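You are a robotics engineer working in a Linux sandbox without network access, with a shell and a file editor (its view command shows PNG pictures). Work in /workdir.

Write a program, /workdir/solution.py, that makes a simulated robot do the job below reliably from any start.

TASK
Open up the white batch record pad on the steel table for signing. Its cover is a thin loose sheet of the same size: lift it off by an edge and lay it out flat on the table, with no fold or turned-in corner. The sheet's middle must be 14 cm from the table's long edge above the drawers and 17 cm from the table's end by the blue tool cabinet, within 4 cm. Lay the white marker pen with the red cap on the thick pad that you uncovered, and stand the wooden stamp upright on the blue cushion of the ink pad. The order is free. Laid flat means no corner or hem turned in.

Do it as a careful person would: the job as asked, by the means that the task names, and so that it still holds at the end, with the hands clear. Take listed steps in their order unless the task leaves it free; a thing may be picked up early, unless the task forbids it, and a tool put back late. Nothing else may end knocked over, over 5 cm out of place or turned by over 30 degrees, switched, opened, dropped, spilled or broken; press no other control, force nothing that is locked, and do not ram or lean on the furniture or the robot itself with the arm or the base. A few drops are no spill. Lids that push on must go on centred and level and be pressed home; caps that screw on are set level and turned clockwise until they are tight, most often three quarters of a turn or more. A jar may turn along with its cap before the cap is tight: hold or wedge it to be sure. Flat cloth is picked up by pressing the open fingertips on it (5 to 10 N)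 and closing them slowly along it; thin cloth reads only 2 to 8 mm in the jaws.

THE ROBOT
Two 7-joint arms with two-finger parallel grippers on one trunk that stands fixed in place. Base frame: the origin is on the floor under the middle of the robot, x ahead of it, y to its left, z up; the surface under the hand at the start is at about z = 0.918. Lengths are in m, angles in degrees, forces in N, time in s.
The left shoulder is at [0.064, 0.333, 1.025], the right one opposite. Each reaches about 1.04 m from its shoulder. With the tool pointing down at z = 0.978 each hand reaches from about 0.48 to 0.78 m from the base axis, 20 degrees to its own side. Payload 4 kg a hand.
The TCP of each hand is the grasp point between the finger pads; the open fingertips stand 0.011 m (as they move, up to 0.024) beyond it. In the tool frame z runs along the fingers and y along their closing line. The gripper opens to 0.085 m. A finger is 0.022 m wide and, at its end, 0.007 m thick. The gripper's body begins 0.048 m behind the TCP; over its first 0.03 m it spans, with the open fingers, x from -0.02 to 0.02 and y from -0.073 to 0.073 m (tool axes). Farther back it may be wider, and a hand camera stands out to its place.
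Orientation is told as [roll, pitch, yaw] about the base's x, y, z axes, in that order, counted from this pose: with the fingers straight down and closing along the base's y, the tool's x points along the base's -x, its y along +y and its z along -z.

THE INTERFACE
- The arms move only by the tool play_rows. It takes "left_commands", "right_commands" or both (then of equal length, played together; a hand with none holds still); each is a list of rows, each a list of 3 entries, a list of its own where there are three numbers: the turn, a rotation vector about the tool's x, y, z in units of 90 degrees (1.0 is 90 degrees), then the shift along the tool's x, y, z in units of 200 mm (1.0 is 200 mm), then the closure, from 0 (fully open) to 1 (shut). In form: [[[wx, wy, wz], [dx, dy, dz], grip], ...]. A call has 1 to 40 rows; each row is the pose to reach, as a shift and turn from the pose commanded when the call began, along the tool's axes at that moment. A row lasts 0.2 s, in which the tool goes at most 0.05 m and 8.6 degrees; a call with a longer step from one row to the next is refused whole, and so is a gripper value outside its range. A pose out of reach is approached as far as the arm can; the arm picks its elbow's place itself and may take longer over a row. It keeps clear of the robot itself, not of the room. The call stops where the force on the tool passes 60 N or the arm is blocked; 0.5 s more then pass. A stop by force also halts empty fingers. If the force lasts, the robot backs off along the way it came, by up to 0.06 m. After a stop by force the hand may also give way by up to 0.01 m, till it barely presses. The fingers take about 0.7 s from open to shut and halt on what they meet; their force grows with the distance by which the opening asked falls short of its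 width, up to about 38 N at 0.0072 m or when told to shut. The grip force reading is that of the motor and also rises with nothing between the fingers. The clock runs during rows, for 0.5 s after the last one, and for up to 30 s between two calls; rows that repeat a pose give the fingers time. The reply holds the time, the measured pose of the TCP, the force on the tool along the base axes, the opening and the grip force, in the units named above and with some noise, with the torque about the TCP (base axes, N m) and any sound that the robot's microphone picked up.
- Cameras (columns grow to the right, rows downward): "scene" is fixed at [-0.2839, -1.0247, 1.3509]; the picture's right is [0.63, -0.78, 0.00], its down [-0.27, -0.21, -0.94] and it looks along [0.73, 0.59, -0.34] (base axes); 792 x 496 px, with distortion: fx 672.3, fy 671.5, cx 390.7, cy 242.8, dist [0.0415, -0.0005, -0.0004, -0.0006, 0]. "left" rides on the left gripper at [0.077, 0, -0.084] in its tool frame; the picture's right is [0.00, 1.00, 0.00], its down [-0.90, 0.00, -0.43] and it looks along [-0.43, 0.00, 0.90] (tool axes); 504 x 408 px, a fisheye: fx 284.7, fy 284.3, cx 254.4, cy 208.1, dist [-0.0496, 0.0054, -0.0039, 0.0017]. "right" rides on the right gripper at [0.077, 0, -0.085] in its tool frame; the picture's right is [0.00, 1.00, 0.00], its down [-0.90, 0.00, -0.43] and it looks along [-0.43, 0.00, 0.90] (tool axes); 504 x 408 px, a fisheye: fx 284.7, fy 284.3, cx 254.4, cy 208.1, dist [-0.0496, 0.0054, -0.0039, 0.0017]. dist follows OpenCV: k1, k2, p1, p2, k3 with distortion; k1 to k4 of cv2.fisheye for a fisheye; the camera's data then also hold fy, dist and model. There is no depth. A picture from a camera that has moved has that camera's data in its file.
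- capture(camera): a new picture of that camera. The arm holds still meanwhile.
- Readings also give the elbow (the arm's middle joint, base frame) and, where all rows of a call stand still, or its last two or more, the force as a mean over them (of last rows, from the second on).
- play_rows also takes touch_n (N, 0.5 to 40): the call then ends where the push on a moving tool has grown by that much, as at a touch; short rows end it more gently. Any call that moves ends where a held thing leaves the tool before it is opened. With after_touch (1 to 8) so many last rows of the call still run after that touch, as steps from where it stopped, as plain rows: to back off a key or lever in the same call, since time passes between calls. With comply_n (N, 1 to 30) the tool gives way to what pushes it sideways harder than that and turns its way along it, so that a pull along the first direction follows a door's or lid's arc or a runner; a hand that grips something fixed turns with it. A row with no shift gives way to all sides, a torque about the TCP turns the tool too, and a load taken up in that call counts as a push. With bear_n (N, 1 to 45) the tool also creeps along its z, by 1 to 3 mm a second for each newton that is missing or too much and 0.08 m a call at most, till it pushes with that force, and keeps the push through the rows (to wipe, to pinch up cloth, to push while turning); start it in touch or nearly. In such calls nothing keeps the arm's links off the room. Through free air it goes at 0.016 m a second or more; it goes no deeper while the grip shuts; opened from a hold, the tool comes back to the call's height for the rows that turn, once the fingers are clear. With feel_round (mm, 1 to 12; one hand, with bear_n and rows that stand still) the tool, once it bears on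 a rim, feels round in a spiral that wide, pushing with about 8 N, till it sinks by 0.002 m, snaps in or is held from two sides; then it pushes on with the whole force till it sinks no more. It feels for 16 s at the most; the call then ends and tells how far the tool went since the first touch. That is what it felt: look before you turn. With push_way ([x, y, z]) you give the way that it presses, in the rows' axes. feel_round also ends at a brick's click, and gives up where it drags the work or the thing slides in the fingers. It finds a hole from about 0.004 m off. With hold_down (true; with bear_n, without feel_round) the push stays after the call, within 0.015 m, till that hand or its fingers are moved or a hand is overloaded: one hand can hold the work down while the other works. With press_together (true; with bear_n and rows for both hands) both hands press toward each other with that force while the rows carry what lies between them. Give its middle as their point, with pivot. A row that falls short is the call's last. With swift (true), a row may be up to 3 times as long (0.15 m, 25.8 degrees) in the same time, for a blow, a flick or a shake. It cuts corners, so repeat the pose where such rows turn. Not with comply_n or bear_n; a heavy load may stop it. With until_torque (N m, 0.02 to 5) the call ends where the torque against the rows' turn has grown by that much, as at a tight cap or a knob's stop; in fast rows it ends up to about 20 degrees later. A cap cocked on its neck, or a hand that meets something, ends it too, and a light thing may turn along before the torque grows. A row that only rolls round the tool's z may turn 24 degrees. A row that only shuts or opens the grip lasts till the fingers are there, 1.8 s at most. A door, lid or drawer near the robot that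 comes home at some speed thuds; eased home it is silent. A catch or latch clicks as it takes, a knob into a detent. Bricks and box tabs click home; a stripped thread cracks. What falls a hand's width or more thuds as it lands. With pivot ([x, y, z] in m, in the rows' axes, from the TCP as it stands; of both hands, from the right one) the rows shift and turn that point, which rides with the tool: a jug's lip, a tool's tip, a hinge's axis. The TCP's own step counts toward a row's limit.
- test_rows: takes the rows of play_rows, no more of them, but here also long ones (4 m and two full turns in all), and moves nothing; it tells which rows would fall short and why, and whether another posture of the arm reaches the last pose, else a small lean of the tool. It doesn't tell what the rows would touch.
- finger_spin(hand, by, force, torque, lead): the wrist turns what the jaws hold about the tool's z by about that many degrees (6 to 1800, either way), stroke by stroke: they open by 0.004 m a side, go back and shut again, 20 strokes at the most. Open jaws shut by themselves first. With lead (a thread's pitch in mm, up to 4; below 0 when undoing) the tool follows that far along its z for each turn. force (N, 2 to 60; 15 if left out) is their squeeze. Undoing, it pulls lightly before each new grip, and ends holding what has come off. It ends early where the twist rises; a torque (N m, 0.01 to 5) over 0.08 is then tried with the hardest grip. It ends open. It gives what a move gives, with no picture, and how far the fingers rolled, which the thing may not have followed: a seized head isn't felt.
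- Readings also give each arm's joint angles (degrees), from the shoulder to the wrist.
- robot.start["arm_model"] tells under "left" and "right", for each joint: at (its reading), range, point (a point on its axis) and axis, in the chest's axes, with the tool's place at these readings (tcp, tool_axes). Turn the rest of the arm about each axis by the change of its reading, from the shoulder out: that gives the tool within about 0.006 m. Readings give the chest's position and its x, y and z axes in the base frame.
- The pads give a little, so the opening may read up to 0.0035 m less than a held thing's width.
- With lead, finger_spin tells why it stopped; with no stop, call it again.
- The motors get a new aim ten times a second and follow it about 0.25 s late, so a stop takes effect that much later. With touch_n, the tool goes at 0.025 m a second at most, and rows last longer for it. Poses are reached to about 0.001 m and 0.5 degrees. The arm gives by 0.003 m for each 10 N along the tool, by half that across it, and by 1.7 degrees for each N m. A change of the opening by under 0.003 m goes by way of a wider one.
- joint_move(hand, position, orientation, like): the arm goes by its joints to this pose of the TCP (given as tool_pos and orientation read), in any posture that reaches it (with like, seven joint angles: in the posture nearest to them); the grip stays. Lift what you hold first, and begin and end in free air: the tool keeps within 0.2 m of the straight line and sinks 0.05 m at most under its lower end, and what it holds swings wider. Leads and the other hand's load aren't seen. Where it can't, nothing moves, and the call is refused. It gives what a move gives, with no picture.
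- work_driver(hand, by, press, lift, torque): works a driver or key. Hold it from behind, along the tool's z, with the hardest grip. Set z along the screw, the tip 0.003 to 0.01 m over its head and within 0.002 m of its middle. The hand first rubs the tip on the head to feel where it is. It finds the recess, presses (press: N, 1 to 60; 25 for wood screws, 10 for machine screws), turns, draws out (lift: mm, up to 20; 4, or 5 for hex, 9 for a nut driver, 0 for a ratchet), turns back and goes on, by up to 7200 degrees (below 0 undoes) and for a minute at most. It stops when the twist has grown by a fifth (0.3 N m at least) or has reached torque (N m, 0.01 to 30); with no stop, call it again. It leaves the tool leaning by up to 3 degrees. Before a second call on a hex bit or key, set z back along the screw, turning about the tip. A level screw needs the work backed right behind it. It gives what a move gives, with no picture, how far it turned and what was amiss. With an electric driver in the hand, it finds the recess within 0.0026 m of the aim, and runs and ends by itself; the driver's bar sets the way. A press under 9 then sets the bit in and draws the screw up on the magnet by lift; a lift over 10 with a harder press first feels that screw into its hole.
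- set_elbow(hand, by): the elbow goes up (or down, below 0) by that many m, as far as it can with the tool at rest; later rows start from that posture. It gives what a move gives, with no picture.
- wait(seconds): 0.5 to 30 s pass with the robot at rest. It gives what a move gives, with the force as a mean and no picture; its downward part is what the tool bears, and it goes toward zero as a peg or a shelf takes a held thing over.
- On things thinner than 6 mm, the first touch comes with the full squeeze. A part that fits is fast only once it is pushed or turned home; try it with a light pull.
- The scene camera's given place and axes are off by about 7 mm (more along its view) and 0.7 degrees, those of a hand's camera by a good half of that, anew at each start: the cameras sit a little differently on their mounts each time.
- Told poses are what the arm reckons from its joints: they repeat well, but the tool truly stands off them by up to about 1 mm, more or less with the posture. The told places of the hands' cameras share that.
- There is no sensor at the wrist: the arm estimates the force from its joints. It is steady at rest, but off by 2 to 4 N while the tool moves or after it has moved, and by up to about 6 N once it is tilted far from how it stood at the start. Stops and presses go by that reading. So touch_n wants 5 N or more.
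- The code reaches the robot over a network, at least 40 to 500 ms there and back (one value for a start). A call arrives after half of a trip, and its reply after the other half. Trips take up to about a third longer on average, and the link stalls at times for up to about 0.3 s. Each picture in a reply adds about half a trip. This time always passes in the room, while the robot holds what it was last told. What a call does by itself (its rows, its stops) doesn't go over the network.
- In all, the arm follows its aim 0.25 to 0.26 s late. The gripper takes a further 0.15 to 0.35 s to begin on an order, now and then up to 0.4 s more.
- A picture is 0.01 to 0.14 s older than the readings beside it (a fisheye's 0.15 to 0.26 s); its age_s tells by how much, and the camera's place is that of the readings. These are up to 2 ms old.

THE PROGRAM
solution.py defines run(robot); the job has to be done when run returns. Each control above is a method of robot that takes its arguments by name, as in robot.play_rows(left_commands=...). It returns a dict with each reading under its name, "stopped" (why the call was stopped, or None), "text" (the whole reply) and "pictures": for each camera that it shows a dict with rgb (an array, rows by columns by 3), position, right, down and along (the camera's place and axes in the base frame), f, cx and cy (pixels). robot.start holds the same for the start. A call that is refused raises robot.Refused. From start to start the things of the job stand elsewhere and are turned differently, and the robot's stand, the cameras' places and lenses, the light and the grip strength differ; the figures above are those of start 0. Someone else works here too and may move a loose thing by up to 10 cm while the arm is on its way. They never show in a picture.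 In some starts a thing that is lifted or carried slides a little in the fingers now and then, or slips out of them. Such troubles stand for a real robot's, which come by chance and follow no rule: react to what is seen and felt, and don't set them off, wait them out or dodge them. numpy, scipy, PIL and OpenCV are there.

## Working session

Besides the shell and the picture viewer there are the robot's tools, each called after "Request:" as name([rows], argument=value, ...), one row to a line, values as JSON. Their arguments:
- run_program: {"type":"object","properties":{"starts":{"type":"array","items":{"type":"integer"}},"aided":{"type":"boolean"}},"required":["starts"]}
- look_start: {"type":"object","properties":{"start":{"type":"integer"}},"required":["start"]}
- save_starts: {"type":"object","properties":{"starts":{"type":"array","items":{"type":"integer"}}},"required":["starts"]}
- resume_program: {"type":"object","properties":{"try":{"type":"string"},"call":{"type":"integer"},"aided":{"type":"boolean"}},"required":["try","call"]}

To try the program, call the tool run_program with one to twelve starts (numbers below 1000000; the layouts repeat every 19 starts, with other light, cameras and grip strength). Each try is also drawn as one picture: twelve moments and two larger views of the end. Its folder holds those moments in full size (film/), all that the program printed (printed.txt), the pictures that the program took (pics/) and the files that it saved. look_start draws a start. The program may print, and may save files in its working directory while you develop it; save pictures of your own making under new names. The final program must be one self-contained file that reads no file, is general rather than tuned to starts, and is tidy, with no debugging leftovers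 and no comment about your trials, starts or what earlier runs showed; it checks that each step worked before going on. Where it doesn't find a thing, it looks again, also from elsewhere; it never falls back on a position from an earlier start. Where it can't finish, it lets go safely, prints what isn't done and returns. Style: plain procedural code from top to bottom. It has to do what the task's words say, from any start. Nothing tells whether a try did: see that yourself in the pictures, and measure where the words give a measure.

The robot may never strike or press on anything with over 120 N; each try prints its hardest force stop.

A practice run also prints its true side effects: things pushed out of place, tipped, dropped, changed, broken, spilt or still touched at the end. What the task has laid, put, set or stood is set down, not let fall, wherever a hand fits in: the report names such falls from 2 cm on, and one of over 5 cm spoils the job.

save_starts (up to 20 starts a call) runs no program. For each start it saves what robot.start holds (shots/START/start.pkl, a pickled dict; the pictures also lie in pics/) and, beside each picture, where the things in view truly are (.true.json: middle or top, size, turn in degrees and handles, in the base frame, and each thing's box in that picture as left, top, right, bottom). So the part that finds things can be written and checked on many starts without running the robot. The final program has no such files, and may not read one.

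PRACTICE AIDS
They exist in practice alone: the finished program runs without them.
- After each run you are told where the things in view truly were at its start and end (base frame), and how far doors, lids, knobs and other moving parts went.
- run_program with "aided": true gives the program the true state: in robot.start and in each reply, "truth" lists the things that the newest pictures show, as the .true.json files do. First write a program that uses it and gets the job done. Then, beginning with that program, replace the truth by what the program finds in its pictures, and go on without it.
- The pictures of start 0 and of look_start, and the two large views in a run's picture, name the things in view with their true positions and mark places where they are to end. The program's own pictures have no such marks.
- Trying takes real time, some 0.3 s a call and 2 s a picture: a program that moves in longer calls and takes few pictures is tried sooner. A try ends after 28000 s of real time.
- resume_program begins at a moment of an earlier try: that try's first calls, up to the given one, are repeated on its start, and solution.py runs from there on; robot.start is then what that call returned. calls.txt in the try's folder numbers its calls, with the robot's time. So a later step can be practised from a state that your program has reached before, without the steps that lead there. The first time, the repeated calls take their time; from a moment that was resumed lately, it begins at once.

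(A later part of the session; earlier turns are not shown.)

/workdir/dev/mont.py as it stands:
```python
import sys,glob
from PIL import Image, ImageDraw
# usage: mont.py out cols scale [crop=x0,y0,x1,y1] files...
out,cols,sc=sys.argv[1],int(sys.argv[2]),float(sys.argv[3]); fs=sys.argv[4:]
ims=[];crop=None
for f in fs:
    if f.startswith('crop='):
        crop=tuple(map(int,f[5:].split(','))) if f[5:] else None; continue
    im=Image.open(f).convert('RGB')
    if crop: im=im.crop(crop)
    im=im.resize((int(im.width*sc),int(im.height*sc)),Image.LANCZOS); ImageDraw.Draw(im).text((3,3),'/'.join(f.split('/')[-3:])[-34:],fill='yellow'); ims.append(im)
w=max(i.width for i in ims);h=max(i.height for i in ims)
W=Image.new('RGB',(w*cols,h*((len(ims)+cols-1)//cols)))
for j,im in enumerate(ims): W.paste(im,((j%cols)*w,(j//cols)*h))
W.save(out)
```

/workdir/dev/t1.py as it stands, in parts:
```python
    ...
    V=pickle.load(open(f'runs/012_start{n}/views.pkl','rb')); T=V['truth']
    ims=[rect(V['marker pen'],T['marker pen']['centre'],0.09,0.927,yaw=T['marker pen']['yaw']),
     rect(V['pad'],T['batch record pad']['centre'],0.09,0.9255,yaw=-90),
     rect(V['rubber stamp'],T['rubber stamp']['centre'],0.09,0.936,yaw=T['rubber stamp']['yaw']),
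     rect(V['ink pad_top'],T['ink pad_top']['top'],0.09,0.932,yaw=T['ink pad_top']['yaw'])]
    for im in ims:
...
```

View /workdir/dev/m.png

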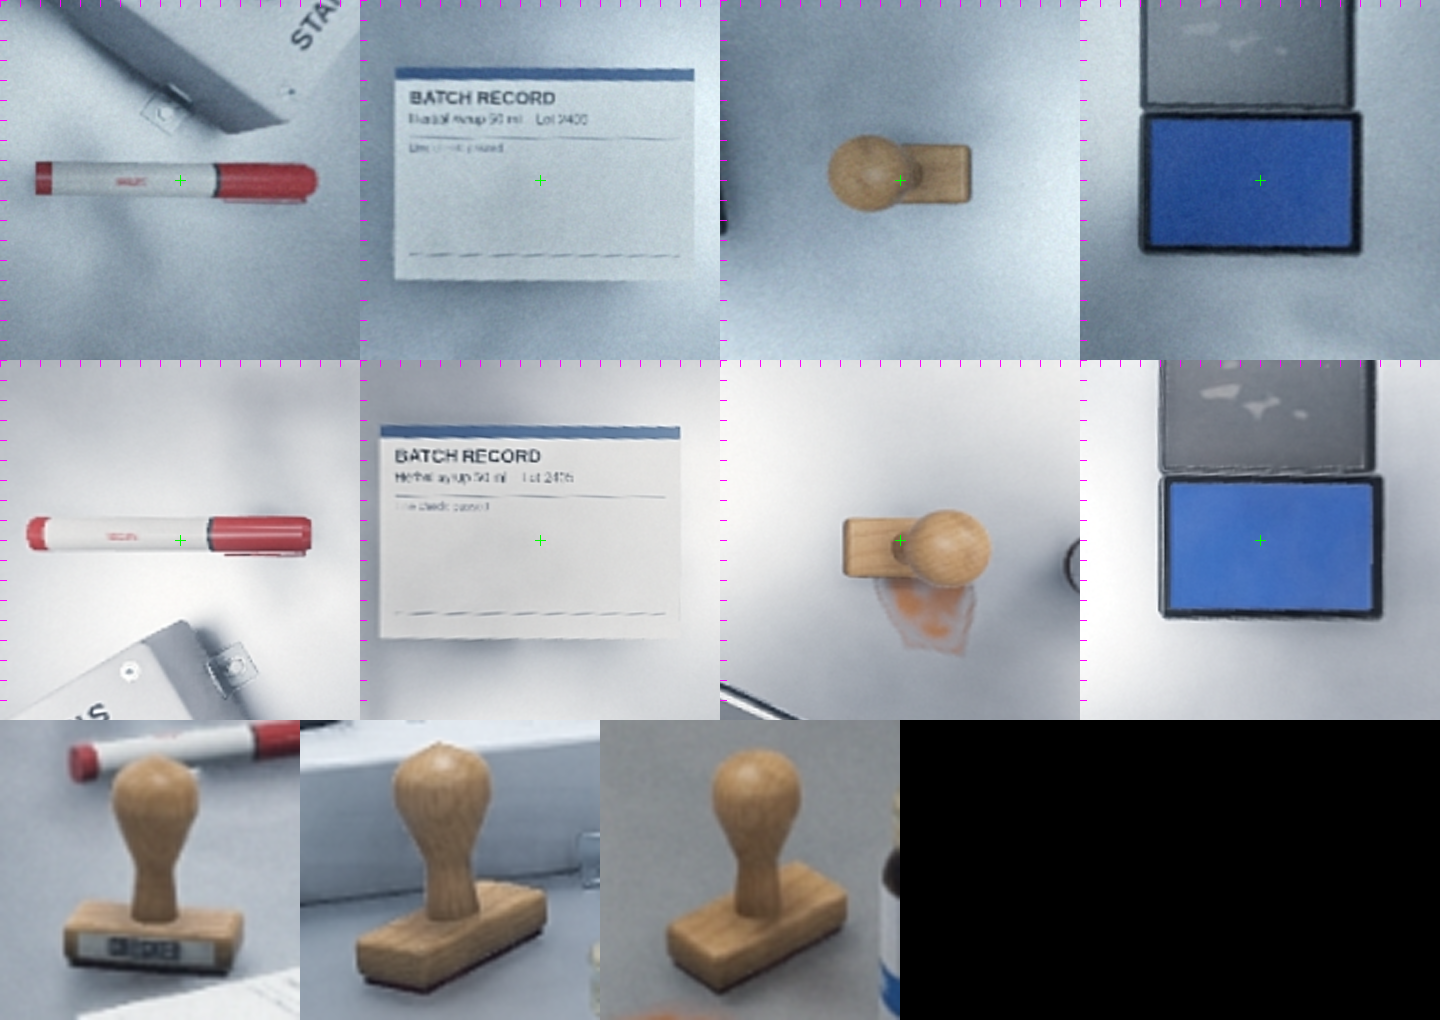

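```bash
cd /workdir
cat > dev/p_head.py <<'EOF'
"""Open the batch record pad, lay the marker on it and stand the stamp on the ink cushion.

The right hand does the work and finds everything with its own camera. A pinch would crease
the cover, so it is eased a little over the pad's side and taken flat by that edge.
Lengths are in m, angles in degrees, places in the base frame.
"""
import cv2
import numpy as np
from scipy.optimize import minimize
from scipy.spatial import cKDTree
from scipy.spatial.transform import Rotation

TABLE_Z = 0.918
PAD_Z = TABLE_Z + 0.007
CUSHION_Z = TABLE_Z + 0.014
SHEET_LONG, SHEET_SHORT = 0.148, 0.105
GOAL_FROM_EDGE, GOAL_FROM_END = 0.14, 0.17
PEN_LONG, PEN_RADIUS = 0.135, 0.009
KNOB_HEIGHT, KNOB_RADIUS = 0.062, 0.0155

# Flat patterns in mm, along and across the thing: half the window, then boxes with their strength.
PRINT = ((73, 52), [(-74, 74, 46.5, 52.5, 1.0), (-67, 6, 34, 41, 0.55), (-67, 22, 24.5, 29.5, 0.3),
                    (-67, 67, 17.5, 18.5, 0.25), (-67, -20, 11.5, 14.5, 0.15), (-67, 67, -40.5, -39.5, 0.25)])
PEN = ((76, 17), [(18, 68, -9, 9, 1.0), (-68, -59, -8, 8, 1.0)])
CUSHION = ((58, 39), [(-48.5, 48.5, -30, 30, 1.0)])

# What the open fingers hide of a hand picture: one half of it, in focal lengths from its centre.
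FINGER_OUTLINE = [(0.0, 0.50), (0.26, 0.50), (0.30, 0.44), (0.255, 0.32), (0.265, 0.10), (0.44, 0.10),
                  (0.60, 0.24), (0.74, 0.29), (1.0, 0.52), (1.0, 1.0), (0.0, 1.0)]

UP = np.array([0.0, 0.0, 1.0])
EOF
cat > dev/p_see.py <<'EOF'


# ---------------------------------------------------------------- pictures

def heading(angle):
    return np.array([np.cos(np.radians(angle)), np.sin(np.radians(angle))])


def wrap(angle, period=360.0):
    return (angle + period / 2) % period - period / 2


def at_height(xy, z):
    xy = np.asarray(xy, float)
    return np.concatenate([xy, np.full(xy.shape[:-1] + (1,), z)], axis=-1)


def band(value, low, high):
    """0 up to low, 1 from high on, a ramp between."""
    return np.clip((value - low) / (high - low), 0, 1)


def make_view(picture):
    """A hand picture with its colour cast taken out and one layer for each colour looked for."""
    view = dict(picture)
    rgb = np.asarray(picture["rgb"], np.float32)
    rows, cols = np.indices(rgb.shape[:2])
    seen = (np.hypot(cols - view["cx"], rows - view["cy"]) < 0.95 * view["f"]).astype(np.uint8)
    for side in (-1, 1):
        outline = np.array(FINGER_OUTLINE) * [side * view["f"], view["f"]] + [view["cx"], view["cy"]]
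        cv2.fillPoly(seen, [outline.round().astype(np.int32)], 0)
    pixels = rgb[seen > 0]
    pixels = pixels[(pixels.max(axis=1) < 250) & (pixels.min(axis=1) > 50)]
    tint = np.median(pixels / pixels.mean(axis=1, keepdims=True), axis=0) if len(pixels) else 1.0
    even = cv2.GaussianBlur(rgb, (0, 0), 0.7) / np.float32(tint)
    hue, saturation, value = cv2.split(cv2.cvtColor(even / 255, cv2.COLOR_RGB2HSV))
    lit = band(value, 0.10, 0.18) * seen
    shade = np.log(even[..., 0] + 20)
    paper = cv2.morphologyEx(shade, cv2.MORPH_CLOSE, cv2.getStructuringElement(cv2.MORPH_ELLIPSE, (17, 17)))
    view["seen"] = seen.astype(np.float32)
    view["grey"] = np.log(even.mean(axis=2) + 20)
    view["ink"] = np.clip(paper - shade - 0.03, 0, 0.7) * seen
    view["red"] = band(-abs(wrap(hue - 357)), -18, -12) * band(saturation, 0.18, 0.36) * lit
    view["blue"] = band(-abs(hue - 222), -24, -16) * band(saturation, 0.22, 0.38) * lit
    view["wood"] = band(-abs(hue - 32), -14, -8) * band(saturation, 0.18, 0.34) * lit
    return view


def project(view, points):
    """Pixels at which the fisheye shows these points."""
    rays = np.asarray(points, float) - view["position"]
    x, y, z = rays @ view["right"], rays @ view["down"], rays @ view["along"]
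    radius = np.maximum(np.hypot(x, y), 1e-9)
    angle = np.minimum(np.arctan2(radius, z), 1.4)
    scale = angle * np.polyval([*view["dist"][::-1], 1.0], angle ** 2) / radius
    return np.stack([view["cx"] + view["f"] * x * scale, view["cy"] + view["fy"] * y * scale], axis=-1)


def back_project(view, pixel, z):
    """Where the ray through a pixel meets the level plane at z; None if it is too flat."""
    x, y = (pixel[0] - view["cx"]) / view["f"], (pixel[1] - view["cy"]) / view["fy"]
    radius = max(np.hypot(x, y), 1e-9)
    angle = radius
    for _ in range(6):
        angle = radius / np.polyval([*view["dist"][::-1], 1.0], angle ** 2)
    ray = np.sin(angle) * (x * view["right"] + y * view["down"]) / radius + np.cos(angle) * view["along"]
    if ray[2] > -0.4:
        return None
    return (view["position"] + ray * (z - view["position"][2]) / ray[2])[:2]


def grid(centre, angle, half, step):
    """Points of a level rectangle: columns run along angle, rows across it."""
    along, across = (np.arange(-round(h / step), round(h / step) + 1) * step for h in half)
    return centre + along[None, :, None] * heading(angle) + across[:, None, None] * heading(angle + 90)


def sample(view, layer, xy, z):
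    pixels = project(view, at_height(xy, z)).astype(np.float32)
    return cv2.remap(np.asarray(view[layer], np.float32), pixels, None, cv2.INTER_LINEAR)


def draw_pattern(pattern, step):
    half, boxes = pattern
    points = grid(np.zeros(2), 0, np.array(half) / 1000, step) * 1000
    image = np.zeros(points.shape[:2], np.float32)
    soft = 1000 * step
    for u0, u1, v0, v1, strength in boxes:
        along = band(points[..., 0], u0 - soft, u0 + soft) - band(points[..., 0], u1 - soft, u1 + soft)
        across = band(points[..., 1], v0 - soft, v0 + soft) - band(points[..., 1], v1 - soft, v1 + soft)
        image += strength * along * across
    return image


def likeness(a, b):
    a, b = a - a.mean(), b - b.mean()
    return float((a * b).sum() / np.sqrt(((a * a).sum() + 1e-3 * a.size) * (b * b).sum()))


def climb(score, xy, angle):
    """The best place and turn near a first guess."""
    first = np.array([xy[0], xy[1], angle])
    simplex = first + np.vstack([np.zeros(3), np.diag([0.004, 0.004, 5.0])])
    best = minimize(lambda q: -score(q[:2], q[2]), first, method="Nelder-Mead",
                    options=dict(initial_simplex=simplex, maxfev=130))
    return dict(xy=best.x[:2], angle=wrap(best.x[2]), score=-best.fun)


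def match_pattern(view, layer, pattern, z, least):
    """All places where a flat pattern lies in full view at height z, the likest first."""
    step, reach = 0.003, 0.33
    centre = back_project(view, (view["cx"], view["cy"] - 0.2 * view["f"]), z)
    points = grid(centre, 0, (reach, reach), step / 2)
    plan = cv2.GaussianBlur(sample(view, layer, points, z), (0, 0), 1.2)[::2, ::2]
    middle = len(plan) // 2
    coarse, fine = draw_pattern(pattern, step), draw_pattern(pattern, 0.0015)
    coarse = (coarse - coarse.mean()) / np.linalg.norm(coarse - coarse.mean())
    guesses = []
    for angle in range(0, 360, 6):
        turned = cv2.warpAffine(plan, cv2.getRotationMatrix2D((middle, middle), angle, 1), plan.shape)
        mean, square = (cv2.blur(image, coarse.shape[::-1]) for image in (turned, turned * turned))
        scores = cv2.filter2D(turned, -1, coarse) / np.sqrt((abs(square - mean * mean) + 2e-3) * coarse.size)
        _, score, _, (col, row) = cv2.minMaxLoc(scores)
        xy = centre + step * ((col - middle) * heading(angle) + (row - middle) * heading(angle + 90))
        guesses.append((score, angle, xy))
    half = np.array(pattern[0]) / 1000
    tried, found = [], []
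    for score, angle, xy in sorted(guesses, key=lambda guess: -guess[0]):
        if score < least - 0.2 or len(tried) == 5:
            break
        if any(np.linalg.norm(xy - place) < 0.02 and abs(wrap(angle - turn)) < 40 for place, turn in tried):
            continue
        tried.append((xy, angle))
        fit = climb(lambda p, a: likeness(sample(view, layer, grid(p, a, half, 0.0015), z), fine), xy, angle)
        if fit["score"] > least and sample(view, "seen", grid(fit["xy"], fit["angle"], half, 0.005), z).mean() > 0.95:
            found.append(fit)
    return sorted(found, key=lambda fit: -fit["score"])


def find_prints(view, z=PAD_Z):
    """Printed faces, of the cover or of the pad. The blue stripe lies toward angle + 90."""
    return match_pattern(view, "ink", PRINT, z, 0.62)


def find_cushions(view):
    return match_pattern(view, "blue", CUSHION, CUSHION_Z, 0.85)


def find_pens(view, rests_on=TABLE_Z):
    """Markers, known by the red cap, which lies toward angle, the pale barrel and the red tail."""
    z = rests_on + PEN_RADIUS
    pens = []
    for pen in match_pattern(view, "red", PEN, z, 0.7):
        tail, barrel = (grid(pen["xy"] + offset * heading(pen["angle"]), pen["angle"], half, 0.002)
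                        for offset, half in ((-0.064, (0.004, 0.004)), (-0.02, (0.03, 0.004))))
        pale = np.median(sample(view, "grey", barrel, z)) > np.median(view["grey"][view["seen"] > 0]) - 0.3
        if pale and sample(view, "red", tail, z).mean() > 0.25:
            pens.append(pen)
    return pens


def stamp_parts():
    """The stamp's wood as convex bodies: block, neck and knob, from the middle of its sole."""
    def rings(profile):
        return np.array([[*(radius * heading(a)), z] for z, radius in profile for a in range(0, 360, 30)])
    block = np.array([[x, y, z] for x in (-0.0305, 0.0305) for y in (-0.0135, 0.0135) for z in (0.004, 0.019)])
    ball = [(KNOB_HEIGHT + KNOB_RADIUS * heading(a)[1], KNOB_RADIUS * heading(a)[0]) for a in range(-20, 91, 22)]
    return [block, rings([(0.019, 0.008), (0.038, 0.007)]), rings([(0.038, 0.007)] + ball)]


def stamp_overlap(view, parts, xy, angle, z):
    """How well the outline of a stamp placed so agrees with the wood in the picture."""
    turn = Rotation.from_euler("z", angle, degrees=True).as_matrix()
    outlines = [project(view, part @ turn.T + at_height(xy, z)) for part in parts]
    corner = np.floor(np.vstack(outlines).min(axis=0)).astype(int) - 8
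    size = np.ceil(np.vstack(outlines).max(axis=0)).astype(int) + 8 - corner
    if size.max() > 300:
        return 0.0
    shape = np.zeros(size[::-1], np.uint8)
    for outline in outlines:
        hull = cv2.convexHull(((outline - corner) * 16).round().astype(np.int32))
        cv2.fillConvexPoly(shape, hull, 255, cv2.LINE_AA, 4)
    around = cv2.dilate(shape, np.ones((13, 13), np.uint8)) > 0
    shape = band(cv2.GaussianBlur(shape.astype(np.float32), (0, 0), 1.0), 130, 255)
    wood = cv2.warpAffine(np.asarray(view["wood"], np.float32), np.float32([[1, 0, -corner[0]], [0, 1, -corner[1]]]),
                          tuple(int(n) for n in size)) * around
    both = (wood * shape).sum()
    return float(both / ((wood * wood).sum() + (shape * shape).sum() - both + 1e-6))


def find_stamps(view, rests_on=TABLE_Z):
    """Upright stamps; the block's long side runs along angle."""
    parts = stamp_parts()
    count, _, stats, middles = cv2.connectedComponentsWithStats((view["wood"] > 0.5).astype(np.uint8))
    stamps = []
    for blob in sorted(range(1, count), key=lambda i: -stats[i, cv2.CC_STAT_AREA])[:3]:
        xy = back_project(view, middles[blob], rests_on + 0.038)
        if xy is None or stats[blob, cv2.CC_STAT_AREA] < 200:
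            continue

        def overlap(place, angle):
            return stamp_overlap(view, parts, place, angle, rests_on)
        guesses = [(place, angle) for place in grid(xy, 0, (0.01, 0.01), 0.01).reshape(-1, 2)
                   for angle in range(0, 180, 30)]
        guesses.sort(key=lambda guess: -overlap(*guess))
        fit = max((climb(overlap, *guess) for guess in guesses[:3]), key=lambda fit: fit["score"])
        if fit["score"] > 0.7:
            stamps.append(fit)
    return sorted(stamps, key=lambda fit: -fit["score"])


def first_line(view, origin, outward, half_length, nearest):
    """The first long straight edge in the table's plane that is met on the way from origin outward."""
    step, reach = 0.002, 0.55
    turns = np.arange(-10, 10.1, 0.5)
    profiles = []
    for turn in turns:
        points = grid(origin + reach / 2 * heading(outward + turn), outward + turn, (reach / 2, half_length), step)
        grey = cv2.blur(sample(view, "grey", points, TABLE_Z), (1, 9))
        seen = cv2.erode(sample(view, "seen", points, TABLE_Z), np.ones((11, 9), np.uint8)) > 0.99
        sharp = abs(grey - cv2.GaussianBlur(grey, (9, 1), 2.0)) * seen
        profiles.append(np.percentile(cv2.blur(sharp, (3, 1)), 30, axis=0))
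    profiles = np.array(profiles)
    profiles[:, :round(nearest / step)] = 0
    strong = np.flatnonzero(profiles.max(axis=0) > max(0.006, 3.5 * np.median(profiles[profiles > 0])))
    if not len(strong):
        return None
    close = profiles[:, strong[0]:strong[0] + 6]
    row, col = np.unravel_index(close.argmax(), close.shape)
    return (strong[0] + col) * step, outward + turns[row]


def find_sheet_goal(view, pad):
    """The cover's goal, measured from the table's edge at the robot's side and from its right-hand end."""
    edge = first_line(view, pad["xy"] + [0, -0.08], 180, 0.14, 0.06)
    if edge is None:
        return None
    distance, outward = edge
    on_line = pad["xy"] + [0, -0.08] + (distance - GOAL_FROM_EDGE) * heading(outward)
    end = first_line(view, on_line + 0.03 * heading(outward), outward + 90, 0.09, 0.12)
    if end is None or abs(wrap(end[1] - outward - 90)) > 4:
        return None
    return dict(xy=on_line + (end[0] - GOAL_FROM_END) * heading(outward + 90), angle=wrap(outward + 90))
EOF
cat > dev/t2.py <<'EOF'
import pickle,glob,time,json,sys
exec(open('dev/p_head.py').read()+open('dev/p_see.py').read())
def rep(fits,t,key,per):
    return ' '.join('%.2f(%+.0f,%+.0f,%+.0f)'%(f['score'],*(1000*(f['xy']-t[key][:2])),wrap(f['angle']-t['yaw'],per)) for f in fits) or '-'
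def one(name,pic,T):
    t0=time.time(); v=make_view(pic)
    print(name[:7].ljust(7),'PR',rep(find_prints(v),T['batch record pad'],'centre',180),'| PEN',rep(find_pens(v),T['marker pen'],'centre',360),'| CU',rep(find_cushions(v)[:1],T['ink pad_top'],'top',180),'| ST',rep(find_stamps(v),T['rubber stamp'],'centre',180),'%.1fs'%(time.time()-t0))
    return v
if __name__=='__main__':
  for f in sorted(glob.glob('runs/012*/views.pkl')):
    V=pickle.load(open(f,'rb')); T=V.pop('truth'); print(f)
    for k,p in V.items():
        v=one(k,p,T)
        if k=='corner': print('  goal',find_sheet_goal(v,dict(xy=np.array(T['batch record pad']['centre'][:2]))), np.array(T['steel table_top']['top'][:2])+[-.09,-.71])
EOF
python3 dev/t2.py
```

```text
runs/012_start22/views.pkl
s0      PR 0.85(-191,+580,-0) 0.85(-191,+508,-0) 0.84(-87,+506,+0) 0.84(-87,+536,+0) | PEN - | CU - | ST - 1.0s
s1      PR 0.80(-221,+318,+0) | PEN - | CU - | ST - 0.8s
s2      PR 0.74(+241,+214,-89) | PEN - | CU - | ST 0.97(+1,+1,-1) 1.1s
s3      PR 0.72(-82,+465,-71) | PEN 0.95(+4,-0,-1) 0.95(+4,-0,-1) | CU - | ST 0.98(+2,+0,-1) 1.0s
s4      PR 0.69(+417,+252,-0) | PEN 0.95(+2,-0,-1) 0.95(+2,-0,-1) | CU - | ST 0.93(+1,+1,+1) 1.0s
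s5      PR 0.95(+1,+0,-0) 0.83(+100,-0,-0) 0.83(-7,+270,-67) | PEN 0.94(+3,-1,-1) | CU - | ST - 1.0s
corner  PR 0.93(+1,+0,-0) 0.68(+23,-465,+1) | PEN 0.87(+3,-2,-1) 0.87(+3,-2,-1) | CU - | ST 0.87(+1,-2,+4) 0.9s
  goal {'xy': array([ 0.42279559, -0.79802965]), 'angle': np.float64(-90.5)} [ 0.43 -0.78]
pad     PR 0.93(+1,+1,-0) 0.93(+1,+0,-1) 0.65(-206,-27,+85) | PEN - | CU - | ST - 0.9s
marker  PR 0.83(+103,+3,-0) | PEN 0.94(-0,-0,-1) 0.94(-0,-0,-1) | CU - | ST 0.84(+2,+2,-4) 0.84(+1,+2,-4) 1.1s
rubber  PR 0.73(-7,+274,-68) 0.72(-168,+343,+23) | PEN 0.93(+0,+1,-1) | CU - | ST 0.97(+1,+1,-0) 1.0s
ink pad PR 0.85(-106,+503,+0) 0.85(-106,+533,+0) | PEN - | CU - | ST - 0.9s
runs/012_start27/views.pkl
s0      PR 0.84(-89,+444,-0) 0.84(-192,+549,-0) 0.84(-192,+552,-0) | PEN - | CU - | ST - 1.0s
s1      PR 0.76(-222,+300,-0) | PEN - | CU - | ST 0.97(+5,-3,+1) 0.9s
s2      PR 0.76(+422,+375,-0) 0.67(+117,+567,+24) | PEN - | CU - | ST 0.98(+3,-2,+0) 1.1s
s3      PR 0.74(-221,+204,-1) 0.68(-116,+203,-0) | PEN 0.91(+7,-2,-1) 0.91(+8,-2,-1) 0.91(+7,-2,-1) | CU - | ST - 1.0s
s4      PR 0.70(+421,+247,-0) 0.70(+421,+252,-0) | PEN 0.94(+6,-2,-1) 0.94(+6,-2,-1) 0.94(+6,-2,-1) | CU - | ST 0.97(+4,+0,-0) 1.1s
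s5      PR 0.94(+4,-3,-0) 0.81(+103,-3,-0) | PEN - | CU - | ST 0.75(+6,+0,-6) 1.0s
corner  PR 0.92(+0,+1,-0) | PEN 0.82(+6,+5,-1) | CU - | ST - 1.0s
  goal {'xy': array([ 0.41874338, -0.80399452]), 'angle': np.float64(-90.5)} [ 0.43 -0.78]
pad     PR 0.94(+4,-1,-0) | PEN - | CU - | ST - 0.9s
marker  PR 0.70(+321,+75,-0) | PEN 0.91(+3,+2,-1) | CU - | ST 0.95(+2,+6,+2) 1.0s
rubber  PR - | PEN - | CU - | ST 0.98(+3,-1,-0) 0.9s
ink pad PR 0.67(+118,+564,+27) 0.62(-30,+625,-64) | PEN - | CU - | ST 0.97(+3,+1,-2) 0.9s
runs/012_start36/views.pkl
s0      PR 0.72(+321,+411,-0) | PEN - | CU - | ST 0.93(+4,+4,-0) 1.1s
s1      PR 0.76(+4,+553,+83) 0.67(-129,+466,-9) | PEN - | CU - | ST 0.95(+5,+5,-2) 1.0s
s2      PR 0.79(+283,+264,-0) 0.73(+422,+305,-0) 0.66(+235,+216,+90) 0.62(-133,+440,-9) | PEN - | CU - | ST 0.99(+5,+7,-2) 1.0s
s3      PR 0.81(-25,+350,+81) | PEN 0.93(+5,+7,-0) 0.93(+5,+7,-0) | CU - | ST - 0.9s
s4      PR 0.68(+108,+441,-9) | PEN 0.92(+4,+8,-0) 0.92(+4,+7,-0) | CU - | ST 0.93(+6,+9,-2) 1.1s
s5      PR 0.93(+4,+6,-0) 0.81(+103,+5,-0) | PEN - | CU - | ST - 0.8s
corner  PR 0.91(+7,+0,-0) 0.71(-94,+103,+6) | PEN - | CU - | ST - 0.9s
  goal {'xy': array([ 0.37674307, -0.80406433]), 'angle': np.float64(-90.5)} [ 0.38 -0.78]
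pad     PR 0.94(+5,+7,-0) 0.62(-184,-25,+84) | PEN - | CU - | ST - 0.9s
marker  PR 0.77(-32,+343,+81) | PEN 0.90(-4,-2,-0) 0.89(-4,-2,-0) 0.89(-5,-1,-0) | CU - | ST - 0.9s
rubber  PR - | PEN - | CU - | ST 0.97(+1,+6,-0) 1.0s
ink pad PR 0.68(-128,+467,-9) 0.63(+107,+423,-9) | PEN - | CU - | ST 0.97(+7,+5,-1) 0.9s
```

```bash
cd /workdir; cat > dev/t3.py <<'EOF'
exec(open('dev/t2.py').read().split("if __name__")[0])
ims=[]
for n in (22,27):
    V=pickle.load(open(f'runs/012_start{n}/views.pkl','rb')); T=V['truth']; v=make_view(V['corner'])
    t=np.array(T['steel table_top']['top'][:2]); c=t+[-0.23,-0.88]
    g=grid(c+[0.06,0.1],90,(0.2,0.14),0.001); im=sample(v,'rgb',g,TABLE_Z).clip(0,255).astype(np.uint8)
    cv2.drawMarker(im,(200-100,140+60),(255,0,0),cv2.MARKER_CROSS,40); ims.append(im)
    v=make_view(V['ink pad_top']); g=grid(np.array(T['ink pad_top']['top'][:2]),T['ink pad_top']['yaw'],(0.07,0.14),0.001)
    b=sample(v,'blue',g,CUSHION_Z); ims.append(np.dstack([b*255]*3).astype(np.uint8))
    print(match_pattern(v,'blue',CUSHION,CUSHION_Z,0.3)[:1], b[140,70], b.sum(0).max(), b.sum(1).max())
cv2.imwrite('dev/m.png',np.hstack(ims)[...,::-1])
EOF
python3 dev/t3.py
```

```text
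[{'xy': array([ 0.34023632, -0.22493364]), 'angle': np.float64(-66.50902479489218), 'score': np.float64(0.8385854959487915)}] 1.0 74.8702 104.37122
[{'xy': array([ 0.43292378, -0.02736337]), 'angle': np.float64(25.821644495690236), 'score': np.float64(0.8065845966339111)}] 1.0 73.350716 105.98151
```

View /workdir/dev/m.png

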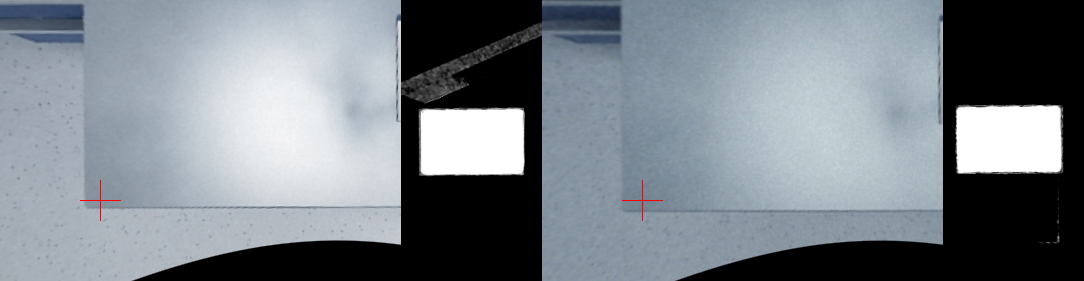

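```bash
cd /workdir; ls dev; cat dev/p_head.py
```

```text
a.png
e1.py
e2.py
e3.py
e4.py
e5.py
e6.py
e7.py
e8.py
e9.py
k1.py
k2.py
kin.py
lib0.py
m.png
m2.png
mont.py
p_head.py
p_see.py
rights.png
scenes_a.png
scenes_b.png
scenes_c.png
t1.py
t2.py
t3.py
vis0.py
"""Open the batch record pad, lay the marker on it and stand the stamp on the ink cushion.

The right hand does the work and finds everything with its own camera. A pinch would crease
the cover, so it is eased a little over the pad's side and taken flat by that edge.
Lengths are in m, angles in degrees, places in the base frame.
"""
import cv2
import numpy as np
from scipy.optimize import minimize
from scipy.spatial import cKDTree
from scipy.spatial.transform import Rotation

TABLE_Z = 0.918
PAD_Z = TABLE_Z + 0.007
CUSHION_Z = TABLE_Z + 0.014
SHEET_LONG, SHEET_SHORT = 0.148, 0.105
GOAL_FROM_EDGE, GOAL_FROM_END = 0.14, 0.17
PEN_LONG, PEN_RADIUS = 0.135, 0.009
KNOB_HEIGHT, KNOB_RADIUS = 0.062, 0.0155

# Flat patterns in mm, along and across the thing: half the window, then boxes with their strength.
PRINT = ((73, 52), [(-74, 74, 46.5, 52.5, 1.0), (-67, 6, 34, 41, 0.55), (-67, 22, 24.5, 29.5, 0.3),
                    (-67, 67, 17.5, 18.5, 0.25), (-67, -20, 11.5, 14.5, 0.15), (-67, 67, -40.5, -39.5, 0.25)])
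PEN = ((76, 17), [(18, 68, -9, 9, 1.0), (-68, -59, -8, 8, 1.0)])
CUSHION = ((58, 39), [(-48.5, 48.5, -30, 30, 1.0)])

# What the open fingers hide of a hand picture: one half of it, in focal lengths from its centre.
FINGER_OUTLINE = [(0.0, 0.50), (0.26, 0.50), (0.30, 0.44), (0.255, 0.32), (0.265, 0.10), (0.44, 0.10),
                  (0.60, 0.24), (0.74, 0.29), (1.0, 0.52), (1.0, 1.0), (0.0, 1.0)]

UP = np.array([0.0, 0.0, 1.0])
```

```bash
cd /workdir; cat dev/p_see.py
```

```text
# ---------------------------------------------------------------- pictures

def heading(angle):
    return np.array([np.cos(np.radians(angle)), np.sin(np.radians(angle))])


def wrap(angle, period=360.0):
    return (angle + period / 2) % period - period / 2


def at_height(xy, z):
    xy = np.asarray(xy, float)
    return np.concatenate([xy, np.full(xy.shape[:-1] + (1,), z)], axis=-1)


def band(value, low, high):
    """0 up to low, 1 from high on, a ramp between."""
    return np.clip((value - low) / (high - low), 0, 1)


def make_view(picture):
    """A hand picture with its colour cast taken out and one layer for each colour looked for."""
    view = dict(picture)
    rgb = np.asarray(picture["rgb"], np.float32)
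    rows, cols = np.indices(rgb.shape[:2])
    seen = (np.hypot(cols - view["cx"], rows - view["cy"]) < 0.95 * view["f"]).astype(np.uint8)
    for side in (-1, 1):
        outline = np.array(FINGER_OUTLINE) * [side * view["f"], view["f"]] + [view["cx"], view["cy"]]
        cv2.fillPoly(seen, [outline.round().astype(np.int32)], 0)
    pixels = rgb[seen > 0]
    pixels = pixels[(pixels.max(axis=1) < 250) & (pixels.min(axis=1) > 50)]
    tint = np.median(pixels / pixels.mean(axis=1, keepdims=True), axis=0) if len(pixels) else 1.0
    even = cv2.GaussianBlur(rgb, (0, 0), 0.7) / np.float32(tint)
    hue, saturation, value = cv2.split(cv2.cvtColor(even / 255, cv2.COLOR_RGB2HSV))
    lit = band(value, 0.10, 0.18) * seen
    shade = np.log(even[..., 0] + 20)
    paper = cv2.morphologyEx(shade, cv2.MORPH_CLOSE, cv2.getStructuringElement(cv2.MORPH_ELLIPSE, (17, 17)))
    view["seen"] = seen.astype(np.float32)
    view["grey"] = np.log(even.mean(axis=2) + 20)
    view["ink"] = np.clip(paper - shade - 0.03, 0, 0.7) * seen
    view["red"] = band(-abs(wrap(hue - 357)), -18, -12) * band(saturation, 0.18, 0.36) * lit
    view["blue"] = band(-abs(hue - 222), -24, -16) * band(saturation, 0.22, 0.38) * lit
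    view["wood"] = band(-abs(hue - 32), -14, -8) * band(saturation, 0.18, 0.34) * lit
    return view


def project(view, points):
    """Pixels at which the fisheye shows these points."""
    rays = np.asarray(points, float) - view["position"]
    x, y, z = rays @ view["right"], rays @ view["down"], rays @ view["along"]
    radius = np.maximum(np.hypot(x, y), 1e-9)
    angle = np.minimum(np.arctan2(radius, z), 1.4)
    scale = angle * np.polyval([*view["dist"][::-1], 1.0], angle ** 2) / radius
    return np.stack([view["cx"] + view["f"] * x * scale, view["cy"] + view["fy"] * y * scale], axis=-1)


def back_project(view, pixel, z):
    """Where the ray through a pixel meets the level plane at z; None if it is too flat."""
    x, y = (pixel[0] - view["cx"]) / view["f"], (pixel[1] - view["cy"]) / view["fy"]
    radius = max(np.hypot(x, y), 1e-9)
    angle = radius
    for _ in range(6):
        angle = radius / np.polyval([*view["dist"][::-1], 1.0], angle ** 2)
    ray = np.sin(angle) * (x * view["right"] + y * view["down"]) / radius + np.cos(angle) * view["along"]
    if ray[2] > -0.4:
        return None
    return (view["position"] + ray * (z - view["position"][2]) / ray[2])[:2]


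def grid(centre, angle, half, step):
    """Points of a level rectangle: columns run along angle, rows across it."""
    along, across = (np.arange(-round(h / step), round(h / step) + 1) * step for h in half)
    return centre + along[None, :, None] * heading(angle) + across[:, None, None] * heading(angle + 90)


def sample(view, layer, xy, z):
    pixels = project(view, at_height(xy, z)).astype(np.float32)
    return cv2.remap(np.asarray(view[layer], np.float32), pixels, None, cv2.INTER_LINEAR)


def draw_pattern(pattern, step):
    half, boxes = pattern
    points = grid(np.zeros(2), 0, np.array(half) / 1000, step) * 1000
    image = np.zeros(points.shape[:2], np.float32)
    soft = 1000 * step
    for u0, u1, v0, v1, strength in boxes:
        along = band(points[..., 0], u0 - soft, u0 + soft) - band(points[..., 0], u1 - soft, u1 + soft)
        across = band(points[..., 1], v0 - soft, v0 + soft) - band(points[..., 1], v1 - soft, v1 + soft)
        image += strength * along * across
    return image


def likeness(a, b):
    a, b = a - a.mean(), b - b.mean()
    return float((a * b).sum() / np.sqrt(((a * a).sum() + 1e-3 * a.size) * (b * b).sum()))


def climb(score, xy, angle):
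    """The best place and turn near a first guess."""
    first = np.array([xy[0], xy[1], angle])
    simplex = first + np.vstack([np.zeros(3), np.diag([0.004, 0.004, 5.0])])
    best = minimize(lambda q: -score(q[:2], q[2]), first, method="Nelder-Mead",
                    options=dict(initial_simplex=simplex, maxfev=130))
    return dict(xy=best.x[:2], angle=wrap(best.x[2]), score=-best.fun)


def match_pattern(view, layer, pattern, z, least):
    """All places where a flat pattern lies in full view at height z, the likest first."""
    step, reach = 0.003, 0.33
    centre = back_project(view, (view["cx"], view["cy"] - 0.2 * view["f"]), z)
    points = grid(centre, 0, (reach, reach), step / 2)
    plan = cv2.GaussianBlur(sample(view, layer, points, z), (0, 0), 1.2)[::2, ::2]
    middle = len(plan) // 2
    coarse, fine = draw_pattern(pattern, step), draw_pattern(pattern, 0.0015)
    coarse = (coarse - coarse.mean()) / np.linalg.norm(coarse - coarse.mean())
    guesses = []
    for angle in range(0, 360, 6):
        turned = cv2.warpAffine(plan, cv2.getRotationMatrix2D((middle, middle), angle, 1), plan.shape)
        mean, square = (cv2.blur(image, coarse.shape[::-1]) for image in (turned, turned * turned))
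        scores = cv2.filter2D(turned, -1, coarse) / np.sqrt((abs(square - mean * mean) + 2e-3) * coarse.size)
        _, score, _, (col, row) = cv2.minMaxLoc(scores)
        xy = centre + step * ((col - middle) * heading(angle) + (row - middle) * heading(angle + 90))
        guesses.append((score, angle, xy))
    half = np.array(pattern[0]) / 1000
    tried, found = [], []
    for score, angle, xy in sorted(guesses, key=lambda guess: -guess[0]):
        if score < least - 0.2 or len(tried) == 5:
            break
        if any(np.linalg.norm(xy - place) < 0.02 and abs(wrap(angle - turn)) < 40 for place, turn in tried):
            continue
        tried.append((xy, angle))
        fit = climb(lambda p, a: likeness(sample(view, layer, grid(p, a, half, 0.0015), z), fine), xy, angle)
        if fit["score"] > least and sample(view, "seen", grid(fit["xy"], fit["angle"], half, 0.005), z).mean() > 0.95:
            found.append(fit)
    return sorted(found, key=lambda fit: -fit["score"])


def find_prints(view, z=PAD_Z):
    """Printed faces, of the cover or of the pad. The blue stripe lies toward angle + 90."""
    return match_pattern(view, "ink", PRINT, z, 0.62)


def find_cushions(view):
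    return match_pattern(view, "blue", CUSHION, CUSHION_Z, 0.85)


def find_pens(view, rests_on=TABLE_Z):
    """Markers, known by the red cap, which lies toward angle, the pale barrel and the red tail."""
    z = rests_on + PEN_RADIUS
    pens = []
    for pen in match_pattern(view, "red", PEN, z, 0.7):
        tail, barrel = (grid(pen["xy"] + offset * heading(pen["angle"]), pen["angle"], half, 0.002)
                        for offset, half in ((-0.064, (0.004, 0.004)), (-0.02, (0.03, 0.004))))
        pale = np.median(sample(view, "grey", barrel, z)) > np.median(view["grey"][view["seen"] > 0]) - 0.3
        if pale and sample(view, "red", tail, z).mean() > 0.25:
            pens.append(pen)
    return pens


def stamp_parts():
    """The stamp's wood as convex bodies: block, neck and knob, from the middle of its sole."""
    def rings(profile):
        return np.array([[*(radius * heading(a)), z] for z, radius in profile for a in range(0, 360, 30)])
    block = np.array([[x, y, z] for x in (-0.0305, 0.0305) for y in (-0.0135, 0.0135) for z in (0.004, 0.019)])
    ball = [(KNOB_HEIGHT + KNOB_RADIUS * heading(a)[1], KNOB_RADIUS * heading(a)[0]) for a in range(-20, 91, 22)]
    return [block, rings([(0.019, 0.008), (0.038, 0.007)]), rings([(0.038, 0.007)] + ball)]


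def stamp_overlap(view, parts, xy, angle, z):
    """How well the outline of a stamp placed so agrees with the wood in the picture."""
    turn = Rotation.from_euler("z", angle, degrees=True).as_matrix()
    outlines = [project(view, part @ turn.T + at_height(xy, z)) for part in parts]
    corner = np.floor(np.vstack(outlines).min(axis=0)).astype(int) - 8
    size = np.ceil(np.vstack(outlines).max(axis=0)).astype(int) + 8 - corner
    if size.max() > 300:
        return 0.0
    shape = np.zeros(size[::-1], np.uint8)
    for outline in outlines:
        hull = cv2.convexHull(((outline - corner) * 16).round().astype(np.int32))
        cv2.fillConvexPoly(shape, hull, 255, cv2.LINE_AA, 4)
    around = cv2.dilate(shape, np.ones((13, 13), np.uint8)) > 0
    shape = band(cv2.GaussianBlur(shape.astype(np.float32), (0, 0), 1.0), 130, 255)
    wood = cv2.warpAffine(np.asarray(view["wood"], np.float32), np.float32([[1, 0, -corner[0]], [0, 1, -corner[1]]]),
                          tuple(int(n) for n in size)) * around
    both = (wood * shape).sum()
    return float(both / ((wood * wood).sum() + (shape * shape).sum() - both + 1e-6))


def find_stamps(view, rests_on=TABLE_Z):
    """Upright stamps; the block's long side runs along angle."""
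    parts = stamp_parts()
    count, _, stats, middles = cv2.connectedComponentsWithStats((view["wood"] > 0.5).astype(np.uint8))
    stamps = []
    for blob in sorted(range(1, count), key=lambda i: -stats[i, cv2.CC_STAT_AREA])[:3]:
        xy = back_project(view, middles[blob], rests_on + 0.038)
        if xy is None or stats[blob, cv2.CC_STAT_AREA] < 200:
            continue

        def overlap(place, angle):
            return stamp_overlap(view, parts, place, angle, rests_on)
        guesses = [(place, angle) for place in grid(xy, 0, (0.01, 0.01), 0.01).reshape(-1, 2)
                   for angle in range(0, 180, 30)]
        guesses.sort(key=lambda guess: -overlap(*guess))
        fit = max((climb(overlap, *guess) for guess in guesses[:3]), key=lambda fit: fit["score"])
        if fit["score"] > 0.7:
            stamps.append(fit)
    return sorted(stamps, key=lambda fit: -fit["score"])


def first_line(view, origin, outward, half_length, nearest):
    """The first long straight edge in the table's plane that is met on the way from origin outward."""
    step, reach = 0.002, 0.55
    turns = np.arange(-10, 10.1, 0.5)
    profiles = []
    for turn in turns:
        points = grid(origin + reach / 2 * heading(outward + turn), outward + turn, (reach / 2, half_length), step)
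        grey = cv2.blur(sample(view, "grey", points, TABLE_Z), (1, 9))
        seen = cv2.erode(sample(view, "seen", points, TABLE_Z), np.ones((11, 9), np.uint8)) > 0.99
        sharp = abs(grey - cv2.GaussianBlur(grey, (9, 1), 2.0)) * seen
        profiles.append(np.percentile(cv2.blur(sharp, (3, 1)), 30, axis=0))
    profiles = np.array(profiles)
    profiles[:, :round(nearest / step)] = 0
    strong = np.flatnonzero(profiles.max(axis=0) > max(0.006, 3.5 * np.median(profiles[profiles > 0])))
    if not len(strong):
        return None
    close = profiles[:, strong[0]:strong[0] + 6]
    row, col = np.unravel_index(close.argmax(), close.shape)
    return (strong[0] + col) * step, outward + turns[row]


def find_sheet_goal(view, pad):
    """The cover's goal, measured from the table's edge at the robot's side and from its right-hand end."""
    edge = first_line(view, pad["xy"] + [0, -0.08], 180, 0.14, 0.06)
    if edge is None:
        return None
    distance, outward = edge
    on_line = pad["xy"] + [0, -0.08] + (distance - GOAL_FROM_EDGE) * heading(outward)
    end = first_line(view, on_line + 0.03 * heading(outward), outward + 90, 0.09, 0.12)
    if end is None or abs(wrap(end[1] - outward - 90)) > 4:
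        return None
    return dict(xy=on_line + (end[0] - GOAL_FROM_END) * heading(outward + 90), angle=wrap(outward + 90))
```

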